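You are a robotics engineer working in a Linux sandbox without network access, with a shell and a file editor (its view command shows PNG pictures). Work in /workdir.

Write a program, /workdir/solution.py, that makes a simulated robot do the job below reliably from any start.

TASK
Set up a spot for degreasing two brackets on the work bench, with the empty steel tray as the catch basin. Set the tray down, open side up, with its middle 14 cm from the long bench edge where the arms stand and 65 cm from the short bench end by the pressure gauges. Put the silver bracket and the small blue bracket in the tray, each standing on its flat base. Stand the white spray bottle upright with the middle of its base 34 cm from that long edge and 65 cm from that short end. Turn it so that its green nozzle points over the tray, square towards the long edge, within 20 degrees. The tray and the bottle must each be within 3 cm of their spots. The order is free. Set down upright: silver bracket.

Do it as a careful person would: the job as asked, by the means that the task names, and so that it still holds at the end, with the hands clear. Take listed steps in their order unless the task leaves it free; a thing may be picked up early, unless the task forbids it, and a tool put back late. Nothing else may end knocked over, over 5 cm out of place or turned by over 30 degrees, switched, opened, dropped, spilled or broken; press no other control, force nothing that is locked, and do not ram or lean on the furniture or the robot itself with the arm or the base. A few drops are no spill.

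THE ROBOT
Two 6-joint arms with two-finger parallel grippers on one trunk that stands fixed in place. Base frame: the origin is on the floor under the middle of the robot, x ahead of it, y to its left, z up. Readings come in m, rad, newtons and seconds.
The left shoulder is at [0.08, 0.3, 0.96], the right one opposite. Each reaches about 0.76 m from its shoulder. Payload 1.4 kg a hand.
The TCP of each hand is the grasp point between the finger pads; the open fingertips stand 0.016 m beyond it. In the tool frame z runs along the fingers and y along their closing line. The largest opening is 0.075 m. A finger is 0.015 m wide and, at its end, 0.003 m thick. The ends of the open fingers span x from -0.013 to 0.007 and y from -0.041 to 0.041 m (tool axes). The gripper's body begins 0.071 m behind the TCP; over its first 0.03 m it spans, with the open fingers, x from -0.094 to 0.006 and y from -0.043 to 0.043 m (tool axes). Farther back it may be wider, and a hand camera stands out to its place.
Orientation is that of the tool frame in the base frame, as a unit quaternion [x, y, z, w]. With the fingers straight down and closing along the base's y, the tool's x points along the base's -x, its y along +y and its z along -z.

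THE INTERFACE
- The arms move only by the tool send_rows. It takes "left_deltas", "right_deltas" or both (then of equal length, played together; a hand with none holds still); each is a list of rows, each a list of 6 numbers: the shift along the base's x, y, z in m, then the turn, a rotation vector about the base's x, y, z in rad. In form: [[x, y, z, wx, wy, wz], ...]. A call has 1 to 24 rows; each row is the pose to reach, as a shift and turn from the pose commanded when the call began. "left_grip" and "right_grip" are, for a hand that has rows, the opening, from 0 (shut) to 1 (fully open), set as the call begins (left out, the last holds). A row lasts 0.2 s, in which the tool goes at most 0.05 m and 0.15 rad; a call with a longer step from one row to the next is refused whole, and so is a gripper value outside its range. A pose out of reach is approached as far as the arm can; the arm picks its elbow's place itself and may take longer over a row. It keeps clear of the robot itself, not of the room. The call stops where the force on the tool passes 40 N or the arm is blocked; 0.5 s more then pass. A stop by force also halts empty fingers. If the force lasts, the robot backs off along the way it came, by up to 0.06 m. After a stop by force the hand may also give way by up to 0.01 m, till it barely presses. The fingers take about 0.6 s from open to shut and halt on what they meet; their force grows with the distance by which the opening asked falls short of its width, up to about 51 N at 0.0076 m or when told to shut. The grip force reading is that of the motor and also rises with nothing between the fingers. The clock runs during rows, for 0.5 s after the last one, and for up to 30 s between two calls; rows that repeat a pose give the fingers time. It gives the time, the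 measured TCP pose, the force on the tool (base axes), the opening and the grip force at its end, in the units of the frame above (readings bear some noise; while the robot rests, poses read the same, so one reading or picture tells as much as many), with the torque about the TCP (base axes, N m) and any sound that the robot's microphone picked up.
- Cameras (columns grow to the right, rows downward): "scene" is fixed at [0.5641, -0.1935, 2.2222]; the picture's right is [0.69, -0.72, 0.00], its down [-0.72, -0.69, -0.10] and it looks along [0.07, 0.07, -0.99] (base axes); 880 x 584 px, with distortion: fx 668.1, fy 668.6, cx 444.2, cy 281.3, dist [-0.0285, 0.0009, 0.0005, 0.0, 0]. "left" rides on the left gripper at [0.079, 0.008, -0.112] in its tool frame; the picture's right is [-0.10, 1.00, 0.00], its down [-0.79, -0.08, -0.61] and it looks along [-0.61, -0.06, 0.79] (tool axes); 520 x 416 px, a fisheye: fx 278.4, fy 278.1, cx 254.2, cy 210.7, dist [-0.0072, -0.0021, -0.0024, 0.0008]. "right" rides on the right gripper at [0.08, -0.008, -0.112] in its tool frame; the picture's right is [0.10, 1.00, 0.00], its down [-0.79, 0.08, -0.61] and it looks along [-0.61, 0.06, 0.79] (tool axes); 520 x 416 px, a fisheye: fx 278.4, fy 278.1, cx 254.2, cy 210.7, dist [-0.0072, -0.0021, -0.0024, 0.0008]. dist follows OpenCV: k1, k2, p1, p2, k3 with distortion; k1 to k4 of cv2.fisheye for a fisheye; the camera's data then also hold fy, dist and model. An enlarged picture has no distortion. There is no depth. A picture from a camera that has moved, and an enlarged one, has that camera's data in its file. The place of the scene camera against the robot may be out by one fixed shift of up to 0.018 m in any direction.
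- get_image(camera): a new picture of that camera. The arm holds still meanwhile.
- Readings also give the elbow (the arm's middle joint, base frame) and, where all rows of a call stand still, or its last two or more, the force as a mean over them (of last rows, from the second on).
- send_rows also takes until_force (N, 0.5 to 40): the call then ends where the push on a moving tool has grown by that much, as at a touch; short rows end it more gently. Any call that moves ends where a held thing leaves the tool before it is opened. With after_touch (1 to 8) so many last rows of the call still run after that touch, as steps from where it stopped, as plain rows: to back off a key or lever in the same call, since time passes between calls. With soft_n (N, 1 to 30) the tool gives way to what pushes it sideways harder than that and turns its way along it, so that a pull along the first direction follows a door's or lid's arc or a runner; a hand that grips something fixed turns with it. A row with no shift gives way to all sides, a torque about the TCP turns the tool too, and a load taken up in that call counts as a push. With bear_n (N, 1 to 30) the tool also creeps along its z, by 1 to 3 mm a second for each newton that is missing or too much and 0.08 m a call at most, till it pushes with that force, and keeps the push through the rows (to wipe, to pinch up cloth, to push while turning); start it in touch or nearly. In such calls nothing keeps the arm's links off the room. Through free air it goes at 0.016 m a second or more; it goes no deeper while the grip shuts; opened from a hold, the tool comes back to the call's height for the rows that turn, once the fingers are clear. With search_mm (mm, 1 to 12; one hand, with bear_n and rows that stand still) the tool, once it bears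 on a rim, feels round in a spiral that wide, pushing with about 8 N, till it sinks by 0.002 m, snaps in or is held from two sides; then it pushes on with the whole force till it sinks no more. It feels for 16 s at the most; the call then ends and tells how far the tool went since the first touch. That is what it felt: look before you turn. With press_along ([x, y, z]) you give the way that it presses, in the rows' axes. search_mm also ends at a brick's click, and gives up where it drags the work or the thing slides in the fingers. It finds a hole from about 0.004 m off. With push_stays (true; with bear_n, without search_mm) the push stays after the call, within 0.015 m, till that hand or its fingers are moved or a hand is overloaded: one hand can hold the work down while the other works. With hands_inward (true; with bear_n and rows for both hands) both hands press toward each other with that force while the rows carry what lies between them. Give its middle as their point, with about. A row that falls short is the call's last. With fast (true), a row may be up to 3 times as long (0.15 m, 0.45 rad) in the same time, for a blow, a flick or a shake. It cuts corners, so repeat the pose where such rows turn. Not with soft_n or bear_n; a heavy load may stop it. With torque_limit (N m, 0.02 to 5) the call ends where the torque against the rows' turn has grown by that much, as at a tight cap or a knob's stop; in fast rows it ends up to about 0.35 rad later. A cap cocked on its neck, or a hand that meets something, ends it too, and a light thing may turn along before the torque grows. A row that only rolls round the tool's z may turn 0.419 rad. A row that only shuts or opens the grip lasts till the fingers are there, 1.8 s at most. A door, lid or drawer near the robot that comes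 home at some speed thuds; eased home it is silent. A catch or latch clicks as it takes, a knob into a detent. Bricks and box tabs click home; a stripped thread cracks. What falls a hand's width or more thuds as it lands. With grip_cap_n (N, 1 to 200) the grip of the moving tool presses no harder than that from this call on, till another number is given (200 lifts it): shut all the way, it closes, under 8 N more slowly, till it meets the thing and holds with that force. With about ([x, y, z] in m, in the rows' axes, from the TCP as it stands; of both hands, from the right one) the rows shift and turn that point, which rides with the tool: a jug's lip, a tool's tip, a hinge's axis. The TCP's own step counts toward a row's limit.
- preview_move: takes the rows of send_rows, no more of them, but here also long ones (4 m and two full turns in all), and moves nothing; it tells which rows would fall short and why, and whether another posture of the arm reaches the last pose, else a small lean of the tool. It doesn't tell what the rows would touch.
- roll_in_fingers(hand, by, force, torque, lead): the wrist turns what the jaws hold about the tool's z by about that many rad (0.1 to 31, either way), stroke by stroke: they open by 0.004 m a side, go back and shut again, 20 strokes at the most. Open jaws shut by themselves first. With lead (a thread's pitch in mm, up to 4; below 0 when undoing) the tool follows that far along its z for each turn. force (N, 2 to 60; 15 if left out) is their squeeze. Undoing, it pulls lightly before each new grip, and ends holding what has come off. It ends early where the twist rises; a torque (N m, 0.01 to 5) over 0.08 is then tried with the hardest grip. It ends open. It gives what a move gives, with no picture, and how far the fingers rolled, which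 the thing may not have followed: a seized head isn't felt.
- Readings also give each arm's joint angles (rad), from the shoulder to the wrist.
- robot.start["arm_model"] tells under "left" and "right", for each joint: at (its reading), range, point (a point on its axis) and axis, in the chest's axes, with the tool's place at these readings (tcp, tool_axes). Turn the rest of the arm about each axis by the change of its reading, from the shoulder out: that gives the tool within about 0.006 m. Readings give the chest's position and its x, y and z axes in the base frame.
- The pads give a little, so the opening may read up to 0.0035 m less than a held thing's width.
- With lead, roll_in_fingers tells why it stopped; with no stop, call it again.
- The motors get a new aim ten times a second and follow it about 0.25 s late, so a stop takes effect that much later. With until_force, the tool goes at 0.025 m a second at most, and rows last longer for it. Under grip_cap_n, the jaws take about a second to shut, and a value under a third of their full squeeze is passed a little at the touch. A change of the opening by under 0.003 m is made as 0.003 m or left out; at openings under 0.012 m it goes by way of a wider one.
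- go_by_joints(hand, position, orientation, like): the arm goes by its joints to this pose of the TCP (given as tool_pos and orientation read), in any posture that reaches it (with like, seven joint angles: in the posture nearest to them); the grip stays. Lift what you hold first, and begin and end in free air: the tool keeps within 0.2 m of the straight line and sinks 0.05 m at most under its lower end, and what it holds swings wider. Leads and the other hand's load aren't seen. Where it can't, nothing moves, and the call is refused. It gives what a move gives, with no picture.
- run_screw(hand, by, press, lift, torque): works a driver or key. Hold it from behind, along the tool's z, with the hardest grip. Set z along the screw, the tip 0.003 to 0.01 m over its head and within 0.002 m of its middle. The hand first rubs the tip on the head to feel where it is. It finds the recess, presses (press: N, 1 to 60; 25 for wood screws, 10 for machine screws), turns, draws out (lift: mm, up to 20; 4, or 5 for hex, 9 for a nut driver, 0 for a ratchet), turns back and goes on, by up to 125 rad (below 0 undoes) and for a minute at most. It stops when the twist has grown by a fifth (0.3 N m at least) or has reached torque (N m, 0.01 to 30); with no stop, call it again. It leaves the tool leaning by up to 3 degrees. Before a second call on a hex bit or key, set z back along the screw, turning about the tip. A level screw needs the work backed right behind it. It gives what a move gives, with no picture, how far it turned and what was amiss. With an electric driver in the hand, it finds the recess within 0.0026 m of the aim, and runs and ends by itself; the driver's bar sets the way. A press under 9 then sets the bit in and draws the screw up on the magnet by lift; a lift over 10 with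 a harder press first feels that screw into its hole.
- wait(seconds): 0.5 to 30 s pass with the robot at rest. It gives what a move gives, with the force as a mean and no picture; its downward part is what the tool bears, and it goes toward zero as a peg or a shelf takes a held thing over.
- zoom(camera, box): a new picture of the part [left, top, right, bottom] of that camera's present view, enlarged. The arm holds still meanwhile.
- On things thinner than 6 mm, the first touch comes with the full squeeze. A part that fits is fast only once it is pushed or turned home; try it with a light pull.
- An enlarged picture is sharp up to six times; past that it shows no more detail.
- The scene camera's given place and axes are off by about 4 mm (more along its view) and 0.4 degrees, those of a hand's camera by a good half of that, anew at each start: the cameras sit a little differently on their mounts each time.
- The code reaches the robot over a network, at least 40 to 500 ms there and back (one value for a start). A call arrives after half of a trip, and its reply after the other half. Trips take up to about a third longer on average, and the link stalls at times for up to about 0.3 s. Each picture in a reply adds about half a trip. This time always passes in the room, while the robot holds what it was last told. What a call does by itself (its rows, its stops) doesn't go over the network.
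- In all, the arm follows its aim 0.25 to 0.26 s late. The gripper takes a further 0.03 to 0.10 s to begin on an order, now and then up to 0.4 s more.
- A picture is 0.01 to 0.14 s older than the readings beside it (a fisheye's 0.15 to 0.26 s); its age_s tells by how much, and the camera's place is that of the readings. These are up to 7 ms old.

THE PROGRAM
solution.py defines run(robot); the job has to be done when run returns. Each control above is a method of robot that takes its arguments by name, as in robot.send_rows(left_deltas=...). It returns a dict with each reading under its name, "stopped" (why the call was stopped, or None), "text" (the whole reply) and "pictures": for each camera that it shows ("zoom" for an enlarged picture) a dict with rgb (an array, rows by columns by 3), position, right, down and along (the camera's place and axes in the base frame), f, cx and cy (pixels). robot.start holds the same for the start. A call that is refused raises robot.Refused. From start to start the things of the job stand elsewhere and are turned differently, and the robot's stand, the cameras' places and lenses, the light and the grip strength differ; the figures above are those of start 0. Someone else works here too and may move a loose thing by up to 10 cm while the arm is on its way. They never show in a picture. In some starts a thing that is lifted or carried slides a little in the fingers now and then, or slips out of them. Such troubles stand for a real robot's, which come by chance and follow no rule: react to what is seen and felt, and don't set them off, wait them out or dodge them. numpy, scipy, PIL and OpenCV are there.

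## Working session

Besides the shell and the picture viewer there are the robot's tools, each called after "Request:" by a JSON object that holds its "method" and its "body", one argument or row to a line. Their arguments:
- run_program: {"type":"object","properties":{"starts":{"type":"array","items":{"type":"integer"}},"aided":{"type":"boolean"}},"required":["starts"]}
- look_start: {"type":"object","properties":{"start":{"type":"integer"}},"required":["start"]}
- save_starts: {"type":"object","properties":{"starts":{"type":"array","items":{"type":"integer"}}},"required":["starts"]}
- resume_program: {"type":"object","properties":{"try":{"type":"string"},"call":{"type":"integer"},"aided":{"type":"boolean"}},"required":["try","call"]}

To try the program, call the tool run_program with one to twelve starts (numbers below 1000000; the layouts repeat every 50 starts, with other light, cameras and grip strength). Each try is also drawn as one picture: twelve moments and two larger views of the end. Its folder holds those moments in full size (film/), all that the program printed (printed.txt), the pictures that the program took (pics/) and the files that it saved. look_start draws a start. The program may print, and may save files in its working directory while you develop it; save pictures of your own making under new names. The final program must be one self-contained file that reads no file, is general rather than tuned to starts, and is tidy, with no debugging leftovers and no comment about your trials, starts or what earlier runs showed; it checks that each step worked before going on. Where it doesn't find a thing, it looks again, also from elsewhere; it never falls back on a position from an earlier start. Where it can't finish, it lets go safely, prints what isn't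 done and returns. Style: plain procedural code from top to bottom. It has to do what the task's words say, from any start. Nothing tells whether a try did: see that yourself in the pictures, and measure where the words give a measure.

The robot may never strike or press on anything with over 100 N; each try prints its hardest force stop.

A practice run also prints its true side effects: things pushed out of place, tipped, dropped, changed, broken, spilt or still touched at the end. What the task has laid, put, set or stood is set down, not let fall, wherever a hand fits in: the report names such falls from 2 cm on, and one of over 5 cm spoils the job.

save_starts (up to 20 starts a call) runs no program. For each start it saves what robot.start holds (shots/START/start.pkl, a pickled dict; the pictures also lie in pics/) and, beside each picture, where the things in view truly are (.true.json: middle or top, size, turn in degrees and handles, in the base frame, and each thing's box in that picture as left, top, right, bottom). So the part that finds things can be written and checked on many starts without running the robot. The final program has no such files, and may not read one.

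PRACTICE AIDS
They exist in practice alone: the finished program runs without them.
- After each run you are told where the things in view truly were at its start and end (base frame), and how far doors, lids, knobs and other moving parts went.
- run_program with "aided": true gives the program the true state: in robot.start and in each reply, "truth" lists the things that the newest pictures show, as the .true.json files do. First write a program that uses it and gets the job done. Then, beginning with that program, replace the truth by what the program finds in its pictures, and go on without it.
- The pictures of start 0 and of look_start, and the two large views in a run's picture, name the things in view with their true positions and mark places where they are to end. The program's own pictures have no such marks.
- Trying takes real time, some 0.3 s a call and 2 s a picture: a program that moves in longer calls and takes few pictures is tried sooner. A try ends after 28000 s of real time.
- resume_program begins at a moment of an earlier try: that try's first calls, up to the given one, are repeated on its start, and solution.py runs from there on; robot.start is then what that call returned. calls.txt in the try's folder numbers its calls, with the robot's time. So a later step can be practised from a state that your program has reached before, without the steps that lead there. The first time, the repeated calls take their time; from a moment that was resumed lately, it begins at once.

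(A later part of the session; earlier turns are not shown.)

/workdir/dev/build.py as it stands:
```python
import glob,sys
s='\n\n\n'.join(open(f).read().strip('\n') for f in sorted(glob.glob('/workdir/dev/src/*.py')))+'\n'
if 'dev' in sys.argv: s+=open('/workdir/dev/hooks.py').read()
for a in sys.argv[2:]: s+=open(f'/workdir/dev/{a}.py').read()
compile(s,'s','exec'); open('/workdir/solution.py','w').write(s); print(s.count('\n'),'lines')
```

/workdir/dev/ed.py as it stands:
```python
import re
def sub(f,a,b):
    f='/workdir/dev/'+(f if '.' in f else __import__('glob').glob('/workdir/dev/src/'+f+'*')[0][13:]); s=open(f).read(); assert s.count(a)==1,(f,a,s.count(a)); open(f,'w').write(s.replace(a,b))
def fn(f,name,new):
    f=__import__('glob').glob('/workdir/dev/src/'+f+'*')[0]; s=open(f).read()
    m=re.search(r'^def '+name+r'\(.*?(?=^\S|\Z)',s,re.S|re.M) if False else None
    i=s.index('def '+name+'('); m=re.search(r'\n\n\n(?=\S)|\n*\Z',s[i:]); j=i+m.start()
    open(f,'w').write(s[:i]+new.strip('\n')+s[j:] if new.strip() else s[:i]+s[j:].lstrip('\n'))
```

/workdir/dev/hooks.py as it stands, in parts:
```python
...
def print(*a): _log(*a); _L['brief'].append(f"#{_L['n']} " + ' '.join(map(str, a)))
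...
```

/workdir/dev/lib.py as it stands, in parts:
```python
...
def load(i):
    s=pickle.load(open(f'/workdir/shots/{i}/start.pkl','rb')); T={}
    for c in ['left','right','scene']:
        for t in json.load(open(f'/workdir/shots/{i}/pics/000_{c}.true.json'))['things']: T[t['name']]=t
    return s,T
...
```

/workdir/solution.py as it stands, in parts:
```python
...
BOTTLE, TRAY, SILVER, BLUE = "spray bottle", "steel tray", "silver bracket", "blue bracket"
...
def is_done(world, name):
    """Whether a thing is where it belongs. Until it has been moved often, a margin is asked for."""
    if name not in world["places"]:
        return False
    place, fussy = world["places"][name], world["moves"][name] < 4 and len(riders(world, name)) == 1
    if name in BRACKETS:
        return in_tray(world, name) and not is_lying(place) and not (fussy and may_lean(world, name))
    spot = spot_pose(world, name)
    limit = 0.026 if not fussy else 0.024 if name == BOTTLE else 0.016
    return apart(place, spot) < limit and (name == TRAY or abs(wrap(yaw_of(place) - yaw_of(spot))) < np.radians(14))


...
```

Request:
{"method": "run_program", "body": {
  "starts": [200,205,208,210,217,223,228,231,233,238],
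  "aided": true
}}

```text
start 200: the program ran to its end; ended at 232 s after 166 calls; force stops 0; side effects: none; picture: runs/028_start200/film.png
truly, at the start (base frame, m): steel parts tray middle [0.709, 0.271, 0.911], turned -90.0 degrees; work bench front top [0.51, 0.02, 0.9], turned -90.0 degrees; plain bracket middle [0.506, 0.311, 0.919], turned 83.0 degrees; parts tray top [0.709, 0.271, 0.903], turned -90.0 degrees; small blue bracket middle [0.41, 0.221, 0.919], turned -102.0 degrees; spray bottle middle [0.479, 0.105, 1.035], turned 50.0 degrees; work bench top [0.9, -0.33, 0.9], turned -90.0 degrees; hose offcut middle [0.625, 0.58, 0.905], turned -90.0 degrees
truly, at the end (base frame, m): steel parts tray middle [0.521, -0.151, 0.911], turned -91.0 degrees; work bench front top [0.51, 0.02, 0.9], turned -90.0 degrees; plain bracket middle [0.519, -0.114, 0.923], turned -30.0 degrees; parts tray top [0.521, -0.151, 0.903], turned -91.0 degrees; small blue bracket middle [0.525, -0.197, 0.923], turned 179.0 degrees; spray bottle middle [0.715, -0.144, 1.035], turned 1.0 degrees; work bench top [0.9, -0.33, 0.9], turned -90.0 degrees
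truly, parts that move: spray bottle trigger turns from 0 (shut) to 20 (open) degrees: -0 at the start, -0 to -0 on the way, -0 at the end; air vent button slides from 0 (shut) to 3 (open) mm: -0 at the start, -0 to -0 on the way, -0 at the end; air start button slides from 0 (shut) to 3 (open) mm: -0 at the start, -0 to -0 on the way, -0 at the end; lift platen slides from 0 (shut) to 100 (open) mm: 100 at the start, 100 to 100 on the way, 100 at the end; pusher slides from 0 (shut) to 112 (open) mm: 0 at the start, 0 to 0 on the way, 0 at the end; clamp jaw slides from 0 (shut) to 58 (open) mm: 0 at the start, 0 to 0 on the way, 0 at the end; lift lever turns from -25 (shut) to 25 (open) degrees: 25 at the start, 25 to 25 on the way, 25 at the end
#8 spot [3. 6.] | #8 spray  r FIN c0 p100 h0 | #42 steel  l FIN c3 p50 h42 | #77 blue b r FIN c2 p52 h42 | #122 silver l FIN c5 p45 h42 | #166 The job is done. | #166 OK T1 B6 1deg

start 205: the program ran to its end; ended at 438 s after 318 calls; force stops 0; side effects: none; picture: runs/028_start205/film.png
truly, at the start (base frame, m): steel parts tray middle [0.705, 0.261, 0.911], turned -90.0 degrees; work bench front top [0.61, -0.08, 0.9], turned -90.0 degrees; plain bracket middle [0.535, 0.126, 0.919], turned -38.0 degrees; parts tray top [0.705, 0.261, 0.903], turned -90.0 degrees; small blue bracket middle [0.731, 0.116, 0.919], turned 11.0 degrees; spray bottle middle [0.548, 0.014, 1.035], turned 50.0 degrees; work bench top [1.0, -0.43, 0.9], turned -90.0 degrees; hose offcut middle [0.7, 0.48, 0.905], turned -90.0 degrees
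truly, at the end (base frame, m): steel parts tray middle [0.615, -0.247, 0.911], turned -90.0 degrees; work bench front top [0.61, -0.08, 0.9], turned -90.0 degrees; plain bracket middle [0.618, -0.289, 0.923], turned -1.0 degrees; parts tray top [0.615, -0.247, 0.903], turned -90.0 degrees; small blue bracket middle [0.618, -0.199, 0.923], turned 0.0 degrees; spray bottle middle [0.813, -0.246, 1.035], turned 2.0 degrees; work bench top [1.0, -0.43, 0.9], turned -90.0 degrees
truly, parts that move: spray bottle trigger turns from 0 (shut) to 20 (open) degrees: -0 at the start, -0 to -0 on the way, -0 at the end; air start button slides from 0 (shut) to 3 (open) mm: -0 at the start, -0 to -0 on the way, -0 at the end; air vent button slides from 0 (shut) to 3 (open) mm: -0 at the start, -0 to -0 on the way, -0 at the end; lift platen slides from 0 (shut) to 100 (open) mm: 100 at the start, 100 to 100 on the way, 100 at the end; pusher slides from 0 (shut) to 112 (open) mm: 0 at the start, 0 to 0 on the way, 0 at the end; clamp jaw slides from 0 (shut) to 58 (open) mm: 0 at the start, 0 to 0 on the way, 0 at the end
#8 spot [-1.  5.] | #8 spray  r FIN c3 p106 h0 | #41 silver l rel c11 p45 h16 | #80 silver r rel c6 p45 h16 | #123 steel  l rel c10 p50 h16 | #158 steel  r FIN c2 p35 h16 | #189 silver r FIN c1 p35 h42 | #223 blue b l rel c14 p57 h16 | #232 The blue bracket wasn't set down as planned: it is out of reach. | #237 blue b l rel c18 p57 h16 | #284 blue b r FIN c1 p45 h42 | #318 The job is done. | #318 OK T6 B6 2deg

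start 208: the program ran to its end; ended at 312 s after 210 calls; force stops 0; side effects: none; picture: runs/028_start208/film.png
truly, at the start (base frame, m): steel parts tray middle [0.739, 0.359, 0.911], turned -90.0 degrees; work bench front top [0.46, 0.07, 0.9], turned -90.0 degrees; plain bracket middle [0.481, 0.365, 0.919], turned -18.0 degrees; parts tray top [0.739, 0.359, 0.903], turned -90.0 degrees; small blue bracket middle [0.55, 0.278, 0.919], turned -91.0 degrees; spray bottle middle [0.435, 0.131, 1.035], turned 50.0 degrees; work bench top [0.85, -0.28, 0.9], turned -90.0 degrees; spray bottle trigger middle [0.412, 0.103, 1.125], turned to -0.0 degrees (shut 0.0, open 20.0); sponge middle [0.64, -0.55, 0.916]; hose offcut middle [0.561, 0.63, 0.905], turned -90.0 degrees
truly, at the end (base frame, m): steel parts tray middle [0.472, -0.093, 0.911], turned -106.0 degrees; work bench front top [0.46, 0.07, 0.9], turned -90.0 degrees; plain bracket middle [0.457, -0.142, 0.923], turned -31.0 degrees; parts tray top [0.472, -0.093, 0.903], turned -106.0 degrees; small blue bracket middle [0.478, -0.049, 0.923], turned -16.0 degrees; spray bottle middle [0.669, -0.095, 1.035], turned 1.0 degrees; work bench top [0.85, -0.28, 0.9], turned -90.0 degrees; hose offcut middle [0.561, 0.63, 0.905], turned -90.0 degrees
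truly, parts that move: spray bottle trigger turns from 0 (shut) to 20 (open) degrees: -0 at the start, -0 to -0 on the way, -0 at the end; air vent button slides from 0 (shut) to 3 (open) mm: -0 at the start, -0 to -0 on the way, -0 at the end; air start button slides from 0 (shut) to 3 (open) mm: -0 at the start, -0 to -0 on the way, -0 at the end; lift platen slides from 0 (shut) to 100 (open) mm: 100 at the start, 100 to 100 on the way, 100 at the end; pusher slides from 0 (shut) to 112 (open) mm: 0 at the start, 0 to 0 on the way, 0 at the end
#8 spot [-1.  8.] | #8 spray  r FIN c0 p100 h0 | #42 blue b l rel c10 p45 h16 | #80 steel  l FIN c7 p54 h16 | #118 silver l FIN c1 p45 h42 | #165 blue b l FIN c1 p35 h42 | #210 The job is done. | #210 OK T7 B5 1deg

start 210: the program ran to its end; ended at 347 s after 279 calls; force stops 0; side effects: none; picture: runs/028_start210/film.png
truly, at the start (base frame, m): steel parts tray middle [0.669, 0.268, 0.911], turned -90.0 degrees; work bench front top [0.61, -0.08, 0.9], turned -90.0 degrees; plain bracket middle [0.521, 0.272, 0.919], turned -148.0 degrees; parts tray top [0.669, 0.268, 0.903], turned -90.0 degrees; small blue bracket middle [0.694, 0.083, 0.919], turned -174.0 degrees; spray bottle middle [0.683, -0.038, 1.035], turned 50.0 degrees; work bench top [1.0, -0.43, 0.9], turned -90.0 degrees; hose offcut middle [0.748, 0.48, 0.905], turned -90.0 degrees
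truly, at the end (base frame, m): steel parts tray middle [0.625, -0.246, 0.911], turned 90.0 degrees; work bench front top [0.61, -0.08, 0.9], turned -90.0 degrees; plain bracket middle [0.622, -0.292, 0.923], turned -180.0 degrees; parts tray top [0.625, -0.246, 0.903], turned 90.0 degrees; small blue bracket middle [0.627, -0.2, 0.923], turned 180.0 degrees; spray bottle middle [0.818, -0.248, 1.035], turned 1.0 degrees; work bench top [1.0, -0.43, 0.9], turned -90.0 degrees
truly, parts that move: air vent button slides from 0 (shut) to 3 (open) mm: -0 at the start, -0 to -0 on the way, -0 at the end; air start button slides from 0 (shut) to 3 (open) mm: -0 at the start, -0 to -0 on the way, -0 at the end; lift platen slides from 0 (shut) to 100 (open) mm: 100 at the start, 100 to 100 on the way, 100 at the end; spray bottle trigger turns from 0 (shut) to 20 (open) degrees: -0 at the start, -0 to -0 on the way, -0 at the end
#8 spot [-0.  7.] | #8 spray  r FIN c2 p106 h0 | #40 steel  l rel c12 p50 h42 | #77 steel  r FIN c3 p44 h16 | #116 silver l rel c6 p45 h16 | #157 silver r FIN c1 p35 h42 | #198 blue b l rel c9 p52 h16 | #241 blue b r FIN c1 p45 h42 | #279 The job is done. | #279 OK T6 B2 1deg

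start 217: the program ran to its end; ended at 428 s after 289 calls; force stops 0; side effects: none; picture: runs/028_start217/film.png
truly, at the start (base frame, m): steel parts tray middle [0.705, 0.284, 0.911], turned -90.0 degrees; work bench front top [0.61, -0.08, 0.9], turned -90.0 degrees; plain bracket middle [0.499, 0.329, 0.919], turned -68.0 degrees; parts tray top [0.705, 0.284, 0.903], turned -90.0 degrees; small blue bracket middle [0.587, 0.135, 0.919], turned -82.0 degrees; spray bottle middle [0.63, -0.035, 1.035], turned 50.0 degrees; work bench top [1.0, -0.43, 0.9], turned -90.0 degrees; hose offcut middle [0.736, 0.48, 0.905], turned -90.0 degrees
truly, at the end (base frame, m): steel parts tray middle [0.623, -0.242, 0.911], turned -90.0 degrees; work bench front top [0.61, -0.08, 0.9], turned -90.0 degrees; plain bracket middle [0.627, -0.286, 0.923], turned -30.0 degrees; parts tray top [0.623, -0.242, 0.903], turned -90.0 degrees; small blue bracket middle [0.621, -0.196, 0.923], turned 1.0 degrees; spray bottle middle [0.815, -0.244, 1.035], turned 2.0 degrees; work bench top [1.0, -0.43, 0.9], turned -90.0 degrees
truly, parts that move: air vent button slides from 0 (shut) to 3 (open) mm: -0 at the start, -0 to -0 on the way, -0 at the end; air start button slides from 0 (shut) to 3 (open) mm: -0 at the start, -0 to -0 on the way, -0 at the end; lift platen slides from 0 (shut) to 100 (open) mm: 100 at the start, 100 to 100 on the way, 100 at the end; spray bottle trigger turns from 0 (shut) to 20 (open) degrees: -0 at the start, -0 to -0 on the way, -0 at the end; pusher slides from 0 (shut) to 112 (open) mm: 0 at the start, 0 to 0 on the way, 0 at the end; clamp jaw slides from 0 (shut) to 58 (open) mm: 0 at the start, 0 to 0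 on the way, 0 at the end
#8 spot [2. 8.] | #8 spray  r FIN c3 p106 h0 | #40 steel  l rel c12 p54 h42 | #78 steel  r FIN c2 p35 h16 | #110 silver l rel c7 p45 h16 | #130 The silver bracket wasn't set down as planned: stopped in row 5 (left hand): the held thing left the tool; the commanded pose is now the measured one. | #135 silver l rel c6 p45 h16 | #174 silver r FIN c1 p45 h42 | #212 blue b l rel c8 p45 h16 | #251 blue b r FIN c2 p45 h42 | #289 The job is done. | #289 OK T9 B6 2deg

start 223: the program ran to its end; ended at 334 s after 264 calls; force stops 0; side effects: none; picture: runs/028_start223/film.png
truly, at the start (base frame, m): steel parts tray middle [0.708, 0.263, 0.911], turned -90.0 degrees; work bench front top [0.61, -0.08, 0.9], turned -90.0 degrees; plain bracket middle [0.508, 0.281, 0.919], turned 94.0 degrees; parts tray top [0.708, 0.263, 0.903], turned -90.0 degrees; small blue bracket middle [0.566, 0.095, 0.919], turned -52.0 degrees; spray bottle middle [0.696, 0.041, 1.035], turned 50.0 degrees; work bench top [1.0, -0.43, 0.9], turned -90.0 degrees; hose offcut middle [0.737, 0.48, 0.905], turned -90.0 degrees
truly, at the end (base frame, m): steel parts tray middle [0.62, -0.246, 0.911], turned -90.0 degrees; work bench front top [0.61, -0.08, 0.9], turned -90.0 degrees; plain bracket middle [0.623, -0.198, 0.923], turned -179.0 degrees; parts tray top [0.62, -0.246, 0.903], turned -90.0 degrees; small blue bracket middle [0.622, -0.286, 0.923], turned -29.0 degrees; spray bottle middle [0.81, -0.246, 1.035], turned 2.0 degrees; work bench top [1.0, -0.43, 0.9], turned -90.0 degrees
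truly, parts that move: air start button slides from 0 (shut) to 3 (open) mm: -0 at the start, -0 to -0 on the way, -0 at the end; air vent button slides from 0 (shut) to 3 (open) mm: -0 at the start, -0 to -0 on the way, -0 at the end; lift platen slides from 0 (shut) to 100 (open) mm: 100 at the start, 100 to 100 on the way, 100 at the end; spray bottle trigger turns from 0 (shut) to 20 (open) degrees: -0 at the start, -0 to -0 on the way, -0 at the end; pusher slides from 0 (shut) to 112 (open) mm: 0 at the start, 0 to 0 on the way, 0 at the end; clamp jaw slides from 0 (shut) to 58 (open) mm: 0 at the start, 0 to 0 on the way, 0 at the end
#8 spot [-1.  5.] | #8 spray  r FIN c4 p106 h0 | #41 steel  l rel c11 p50 h42 | #76 steel  r FIN c2 p35 h16 | #109 blue b l rel c6 p45 h16 | #144 blue b r FIN c1 p45 h42 | #185 silver l rel c9 p45 h16 | #228 silver r FIN c2 p45 h42 | #264 The job is done. | #264 OK T4 B8 2deg

start 228: the program ran to its end; ended at 429 s after 304 calls; force stops 0; side effects: none; picture: runs/028_start228/film.png
truly, at the start (base frame, m): steel parts tray middle [0.643, 0.259, 0.911], turned -90.0 degrees; work bench front top [0.51, -0.08, 0.9], turned -90.0 degrees; plain bracket middle [0.536, 0.209, 0.919], turned -61.0 degrees; parts tray top [0.643, 0.259, 0.903], turned -90.0 degrees; small blue bracket middle [0.62, 0.126, 0.919], turned 4.0 degrees; spray bottle middle [0.528, -0.022, 1.035], turned 50.0 degrees; work bench top [0.9, -0.43, 0.9], turned -90.0 degrees; hose offcut middle [0.594, 0.48, 0.905], turned -90.0 degrees
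truly, at the end (base frame, m): steel parts tray middle [0.521, -0.249, 0.911], turned -90.0 degrees; work bench front top [0.51, -0.08, 0.9], turned -90.0 degrees; plain bracket middle [0.519, -0.294, 0.923], turned 0.0 degrees; parts tray top [0.521, -0.249, 0.903], turned -90.0 degrees; small blue bracket middle [0.518, -0.203, 0.923], turned 0.0 degrees; spray bottle middle [0.72, -0.235, 1.035], turned 1.0 degrees; work bench top [0.9, -0.43, 0.9], turned -90.0 degrees; hose offcut middle [0.594, 0.48, 0.905], turned -90.0 degrees
truly, parts that move: spray bottle trigger turns from 0 (shut) to 20 (open) degrees: -0 at the start, -0 to -0 on the way, -0 at the end; air vent button slides from 0 (shut) to 3 (open) mm: -0 at the start, -0 to -0 on the way, -0 at the end; air start button slides from 0 (shut) to 3 (open) mm: -0 at the start, -0 to -0 on the way, -0 at the end; lift platen slides from 0 (shut) to 100 (open) mm: 100 at the start, 100 to 100 on the way, 100 at the end; pusher slides from 0 (shut) to 112 (open) mm: 0 at the start, 0 to 0 on the way, 0 at the end; clamp jaw slides from 0 (shut) to 58 (open) mm: 0 at the start, 0 to 0 on the way, 0 at the end; lift speed knob turns from 0 (shut) to 180 (open) degrees: 90 at the start, 90 to 90 on the way, 90 at the end; line gauge needle turns from 0 (shut) to 270 (open) degrees: -0 at the start, -0 to -0 on the way, -0 at the end
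#8 spot [2. 3.] | #8 spray  r FIN c0 p100 h0 | #41 silver l rel c12 p35 h16 | #81 silver r rel c6 p35 h16 | #124 steel  l rel c10 p44 h16 | #160 steel  r FIN c2 p24 h16 | #192 silver r FIN c1 p24 h42 | #229 blue b l rel c6 p45 h16 | #266 blue b r FIN c1 p24 h42 | #304 The job is done. | #304 OK T1 B15 1deg

start 231: the program ran to its end; ended at 282 s after 215 calls; force stops 0; side effects: none; picture: runs/028_start231/film.png
truly, at the start (base frame, m): steel parts tray middle [0.744, 0.054, 0.911], turned -90.0 degrees; work bench front top [0.46, -0.23, 0.9], turned -90.0 degrees; plain bracket middle [0.427, 0.026, 0.919], turned 35.0 degrees; parts tray top [0.744, 0.054, 0.903], turned -90.0 degrees; small blue bracket middle [0.396, -0.097, 0.919], turned -40.0 degrees; spray bottle middle [0.512, -0.1, 1.035], turned 50.0 degrees; work bench top [0.85, -0.58, 0.9], turned -90.0 degrees; hose offcut middle [0.596, 0.33, 0.905], turned -90.0 degrees; pusher middle [0.675, 0.463, 0.921], slid to 0.0 (shut 0.0, open 0.112); spray bottle trigger middle [0.489, -0.128, 1.125], turned to -0.0 degrees (shut 0.0, open 20.0)
truly, at the end (base frame, m): steel parts tray middle [0.47, -0.395, 0.911], turned -90.0 degrees; work bench front top [0.46, -0.23, 0.9], turned -90.0 degrees; plain bracket middle [0.472, -0.441, 0.923], turned -1.0 degrees; parts tray top [0.47, -0.395, 0.903], turned -90.0 degrees; small blue bracket middle [0.465, -0.35, 0.923], turned -1.0 degrees; spray bottle middle [0.668, -0.385, 1.035], turned -1.0 degrees; work bench top [0.85, -0.58, 0.9], turned -90.0 degrees; spray bottle trigger middle [0.632, -0.385, 1.125], turned to -0.0 degrees (shut 0.0, open 20.0); hose offcut middle [0.596, 0.33, 0.905], turned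 -90.0 degrees
truly, parts that move: pusher slides from 0 (shut) to 112 (open) mm: 0 at the start, 0 to 0 on the way, 0 at the end; spray bottle trigger turns from 0 (shut) to 20 (open) degrees: -0 at the start, -0 to -0 on the way, -0 at the end; air vent button slides from 0 (shut) to 3 (open) mm: -0 at the start, -0 to -0 on the way, -0 at the end; air start button slides from 0 (shut) to 3 (open) mm: -0 at the start, -0 to -0 on the way, -0 at the end; lift platen slides from 0 (shut) to 100 (open) mm: 100 at the start, 100 to 100 on the way, 100 at the end; clamp jaw slides from 0 (shut) to 58 (open) mm: 0 at the start, 0 to 0 on the way, 0 at the end; lift lever turns from -25 (shut) to 25 (open) degrees: 25 at the start, 25 to 25 on the way, 25 at the end
#8 spot [-1.  9.] | #8 spray  r FIN c0 p100 h0 | #42 steel  l rel c15 p54 h42 | #83 steel  r FIN c2 p24 h16 | #92 The steel tray wasn't set down as planned: the hand camera doesn't show it where it was. | #98 steel  r FIN c1 p0 h16 | #130 silver r FIN c1 p24 h42 | #173 blue b r FIN c1 p24 h42 | #215 The job is done. | #215 OK T5 B15 -1deg

start 233: the program ran to its end; ended at 472 s after 361 calls; force stops 0; side effects: none; picture: runs/028_start233/film.png
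truly, at the start (base frame, m): steel parts tray middle [0.639, 0.274, 0.911], turned -90.0 degrees; work bench front top [0.51, -0.08, 0.9], turned -90.0 degrees; plain bracket middle [0.425, 0.266, 0.919], turned 154.0 degrees; parts tray top [0.639, 0.274, 0.903], turned -90.0 degrees; small blue bracket middle [0.592, 0.058, 0.919], turned -67.0 degrees; spray bottle middle [0.494, -0.002, 1.035], turned 50.0 degrees; work bench top [0.9, -0.43, 0.9], turned -90.0 degrees; hose offcut middle [0.627, 0.48, 0.905], turned -90.0 degrees
truly, at the end (base frame, m): steel parts tray middle [0.524, -0.252, 0.911], turned -90.0 degrees; work bench front top [0.51, -0.08, 0.9], turned -90.0 degrees; plain bracket middle [0.522, -0.209, 0.923], turned 179.0 degrees; parts tray top [0.524, -0.252, 0.903], turned -90.0 degrees; small blue bracket middle [0.526, -0.299, 0.923], turned -1.0 degrees; spray bottle middle [0.717, -0.242, 1.035], turned 1.0 degrees; work bench top [0.9, -0.43, 0.9], turned -90.0 degrees; hose offcut middle [0.627, 0.48, 0.905], turned -90.0 degrees
truly, parts that move: spray bottle trigger turns from 0 (shut) to 20 (open) degrees: -0 at the start, -0 to -0 on the way, -0 at the end; air vent button slides from 0 (shut) to 3 (open) mm: -0 at the start, -0 to -0 on the way, -0 at the end; air start button slides from 0 (shut) to 3 (open) mm: -0 at the start, -0 to -0 on the way, -0 at the end; lift platen slides from 0 (shut) to 100 (open) mm: 100 at the start, 100 to 100 on the way, 100 at the end; pusher slides from 0 (shut) to 112 (open) mm: 0 at the start, 0 to 0 on the way, 0 at the end
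#13 LOOKOUT right | #20 spot [-2.  2.] | #20 spray  r FIN c0 p100 h0 | #54 blue b l rel c12 p52 h16 | #91 steel  l rel c10 p44 h16 | #123 blue b r rel c6 p24 h16 | #166 steel  r FIN c2 p35 h16 | #182 The steel tray wasn't set down as planned: stopped in row 4 (right hand): the held thing left the tool; the commanded pose is now the measured one. | #187 steel  r FIN c2 p24 h16 | #204 The steel tray wasn't set down as planned: stopped in row 2 (right hand): the held thing left the tool; the commanded pose is now the measured one. | #209 steel  r FIN c2 p44 h16 | #244 blue b r FIN c1 p24 h42 | #280 silver l rel c6 p35 h16 | #323 silver r FIN c1 p24 h42 | #361 The job is done. | #361 OK T4 B8 1deg

start 238: the program ran to its end; ended at 301 s after 168 calls; force stops 0; side effects: none; picture: runs/028_start238/film.png
truly, at the start (base frame, m): steel parts tray middle [0.69, 0.143, 0.911], turned -90.0 degrees; work bench front top [0.46, -0.13, 0.9], turned -90.0 degrees; plain bracket middle [0.392, 0.244, 0.919], turned -32.0 degrees; parts tray top [0.69, 0.143, 0.903], turned -90.0 degrees; small blue bracket middle [0.459, -0.015, 0.919], turned 36.0 degrees; spray bottle middle [0.416, -0.126, 1.035], turned 50.0 degrees; work bench top [0.85, -0.48, 0.9], turned -90.0 degrees; hose offcut middle [0.562, 0.43, 0.905], turned -90.0 degrees; spray bottle trigger middle [0.393, -0.154, 1.125], turned to -0.0 degrees (shut 0.0, open 20.0); spacer block middle [0.732, 0.3, 0.912], turned -102.0 degrees
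truly, at the end (base frame, m): steel parts tray middle [0.471, -0.303, 0.911], turned -105.0 degrees; work bench front top [0.46, -0.13, 0.9], turned -90.0 degrees; plain bracket middle [0.479, -0.252, 0.923], turned -46.0 degrees; parts tray top [0.471, -0.303, 0.903], turned -105.0 degrees; small blue bracket middle [0.455, -0.345, 0.923], turned -16.0 degrees; spray bottle middle [0.667, -0.294, 1.035], turned 1.0 degrees; work bench top [0.85, -0.48, 0.9], turned -90.0 degrees; hose offcut middle [0.562, 0.43, 0.905], turned -90.0 degrees; spray bottle trigger middle [0.63, -0.294, 1.125], turned to -0.0 degrees (shut 0.0, open 20.0)
truly, parts that move: spray bottle trigger turns from 0 (shut) to 20 (open) degrees: -0 at the start, -0 to -0 on the way, -0 at the end; air vent button slides from 0 (shut) to 3 (open) mm: -0 at the start, -0 to -0 on the way, -0 at the end; air start button slides from 0 (shut) to 3 (open) mm: -0 at the start, -0 to -0 on the way, -0 at the end; lift platen slides from 0 (shut) to 100 (open) mm: 100 at the start, 100 to 100 on the way, 100 at the end; pusher slides from 0 (shut) to 112 (open) mm: 0 at the start, 0 to 0 on the way, 0 at the end; clamp jaw slides from 0 (shut) to 58 (open) mm: 0 at the start, 0 to 0 on the way, 0 at the end
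#8 spot [2. 4.] | #8 spray  r FIN c0 p100 h0 | #40 steel  l FIN c8 p54 h16 | #79 blue b r FIN c1 p24 h42 | #121 silver l FIN c7 p57 h42 | #168 The job is done. | #168 OK T3 B6 1deg
```

```bash
cd /workdir/runs; for d in 01[7-9]_* 02[0-8]_*; do grep -oh "\(OK\|FAIL\) T[0-9]* B[0-9]* -\?[0-9]*deg" $d/printed.txt 2>/dev/null | tail -1; done | awk '{print $2,$3}' | tr -d TB | python3 -c "
import sys,numpy as np
a=np.array([l.split() for l in sys.stdin],float); print(len(a)); print(np.sort(a[:,0]).astype(int)); print(np.sort(a[:,1]).astype(int))"; grep -oh "spot \[[^]]*\]" 01[7-9]_*/printed.txt 02[0-8]_*/printed.txt | tr -d 'spot[]' | python3 -c "
import sys,numpy as np
a=np.array([l.split() for l in sys.stdin],float); print(a.mean(0),a.std(0),a.min(0),a.max(0))"; cat /workdir/shots/0/pics/000_scene.true.json | python3 -c "
import json,sys
for t in json.load(sys.stdin)['things']:
    if 'bench' in t['name'] or 'goal' in t['name']: print(t)"
```

```text
66
[  1   1   1   1   1   1   2   2   2   2   2   2   2   2   2   3   3   3
   3   4   4   4   4   4   4   4   4   5   5   5   5   5   5   5   5   5
   6   6   6   6   6   6   7   7   7   7   7   7   7   7   7   8   8   8
   8   8   9   9   9   9  10  12  19 547 547 716]
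[ 1  1  1  1  2  2  2  2  2  2  2  2  3  3  3  3  3  3  4  4  5  5  5  5
  5  5  6  6  6  6  6  6  6  6  7  7  7  7  8  8  8  8  8  8  8  8  8  9
  9  9  9  9  9  9 10 10 11 11 12 13 13 14 14 15 15 20]
[0.04545455 6.27272727] [2.58452163 2.93126022] [-4. -3.] [16. 19.]
{'name': 'work bench front', 'top': [0.51, 0.02, 0.9], 'size': [1.52, 0.23], 'yaw': -90.0}
{'name': 'work bench', 'top': [0.9, -0.33, 0.9], 'size': [0.54, 0.48], 'yaw': -90.0}
```

```bash
cd /workdir/dev; python - <<'E'
from ed import *
sub('70','''0.024 if name == BOTTLE else 0.016''','''0.021 if name == BOTTLE else 0.016''')
E
python build.py; cp -r src src_v5; grep -n "#\|print(\|open(" /workdir/solution.py | cut -c1-150; sed -n '/^# -* the job/,$p' /workdir/solution.py
```

```text
1730 lines
15:# The bench, and the spots as (distance from the long edge, distance from the gauge end).
25:# ---------------------------------------------------------------- poses
80:# ---------------------------------------------------------------- the shapes of the things
211:HALF_UP = pose((0, 0, 0.008), (0.6, 0, 0))  # from this tilt a bracket settles on its base
225:# ---------------------------------------------------------------- pictures
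558:# ---------------------------------------------------------------- the arms and the room they need
560:# Joints are heading, shoulder, elbow bend, wrist pitch, wrist yaw and roll.
702:# ---------------------------------------------------------------- planning
1164:# ---------------------------------------------------------------- moving
1168:BRISK, CAREFUL, SLOW = (0.04, 0.11, 14), (0.02, 0.08, 4), (0.012, 0.05, 3)  # shift and turn per row, rows per call
1170:# Per joint: its stiffness, and the most that its command may run ahead of it.
1288:# ---------------------------------------------------------------- looking
1290:SURE = 0.66  # a fit from above that is this good ends the search
1294:# Spreads of what is misread: the scene camera's shift in x and y, then the left and the right arm's joints.
1495:# ---------------------------------------------------------------- picking up and setting down
1498:SLIDING = np.array([0.004, 0.004, 0.01, 0.11, 0.11, 0.22])  # how far a bracket may shift and turn in the fingers
1499:LEANING = np.array([0.007, 0.007, 0.006, 0.2, 0.2, 0.25])  # and how far where it rests on something else
1500:BOTTLE_LIFT = 4.0  # newtons; the full bottle's whole weight would bend the arm too far, so it skims the bench
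1682:# ---------------------------------------------------------------- the job
1706:        print("Nothing is done: the bench wasn't found.")
1725:            print(f"The {name} wasn't set down as planned: {trouble}.")
1730:    print("Not done: " + ", ".join(undone) + "." if undone else "The job is done.")
# ---------------------------------------------------------------- the job

MOST_CYCLES = 20


def is_done(world, name):
    """Whether a thing is where it belongs. Until it has been moved often, a margin is asked for."""
    if name not in world["places"]:
        return False
    place, fussy = world["places"][name], world["moves"][name] < 4 and len(riders(world, name)) == 1
    if name in BRACKETS:
        return in_tray(world, name) and not is_lying(place) and not (fussy and may_lean(world, name))
    spot = spot_pose(world, name)
    limit = 0.026 if not fussy else 0.021 if name == BOTTLE else 0.016
    return apart(place, spot) < limit and (name == TRAY or abs(wrap(yaw_of(place) - yaw_of(spot))) < np.radians(14))


def run(robot):
    world = {"robot": robot, "reading": robot.start, "aim": {}, "misread": dict.fromkeys(HANDS, np.zeros(6)),
             "doubt": FIRST_DOUBT, "correction": np.eye(4), "places": {}, "last_seen": {}, "lift": BOTTLE_LIFT,
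             "moves": dict.fromkeys(SHAPES, 0)}
    for hand in HANDS:
        raise_and_park(world, hand)
    if not locate_bench(world):
        print("Nothing is done: the bench wasn't found.")
        return
    failures, last_failed, looked_again = [], None, False
    for cycle in range(MOST_CYCLES + 1):
        survey(world)
        look_around(world)
        undone = [name for name in SHAPES if not is_done(world, name)]
        if not undone or cycle == MOST_CYCLES:
            break
        plan = plan_next(world, undone, failures) or plan_next(tolerant(world), undone, failures)
        if plan is None:
            if looked_again:
                break
            looked_again = True
            continue
        name = plan["name"]
        trouble = carry_out(world, dict(plan, repeated=name == last_failed))
        last_failed, looked_again = name if trouble else None, False
        if trouble:
            print(f"The {name} wasn't set down as planned: {trouble}.")
            failures.append(plan)
            world["doubt"] = world["doubt"] + 0.15 * FIRST_DOUBT
        else:
            world["moves"][name] += 1
    print("Not done: " + ", ".join(undone) + "." if undone else "The job is done.")
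```

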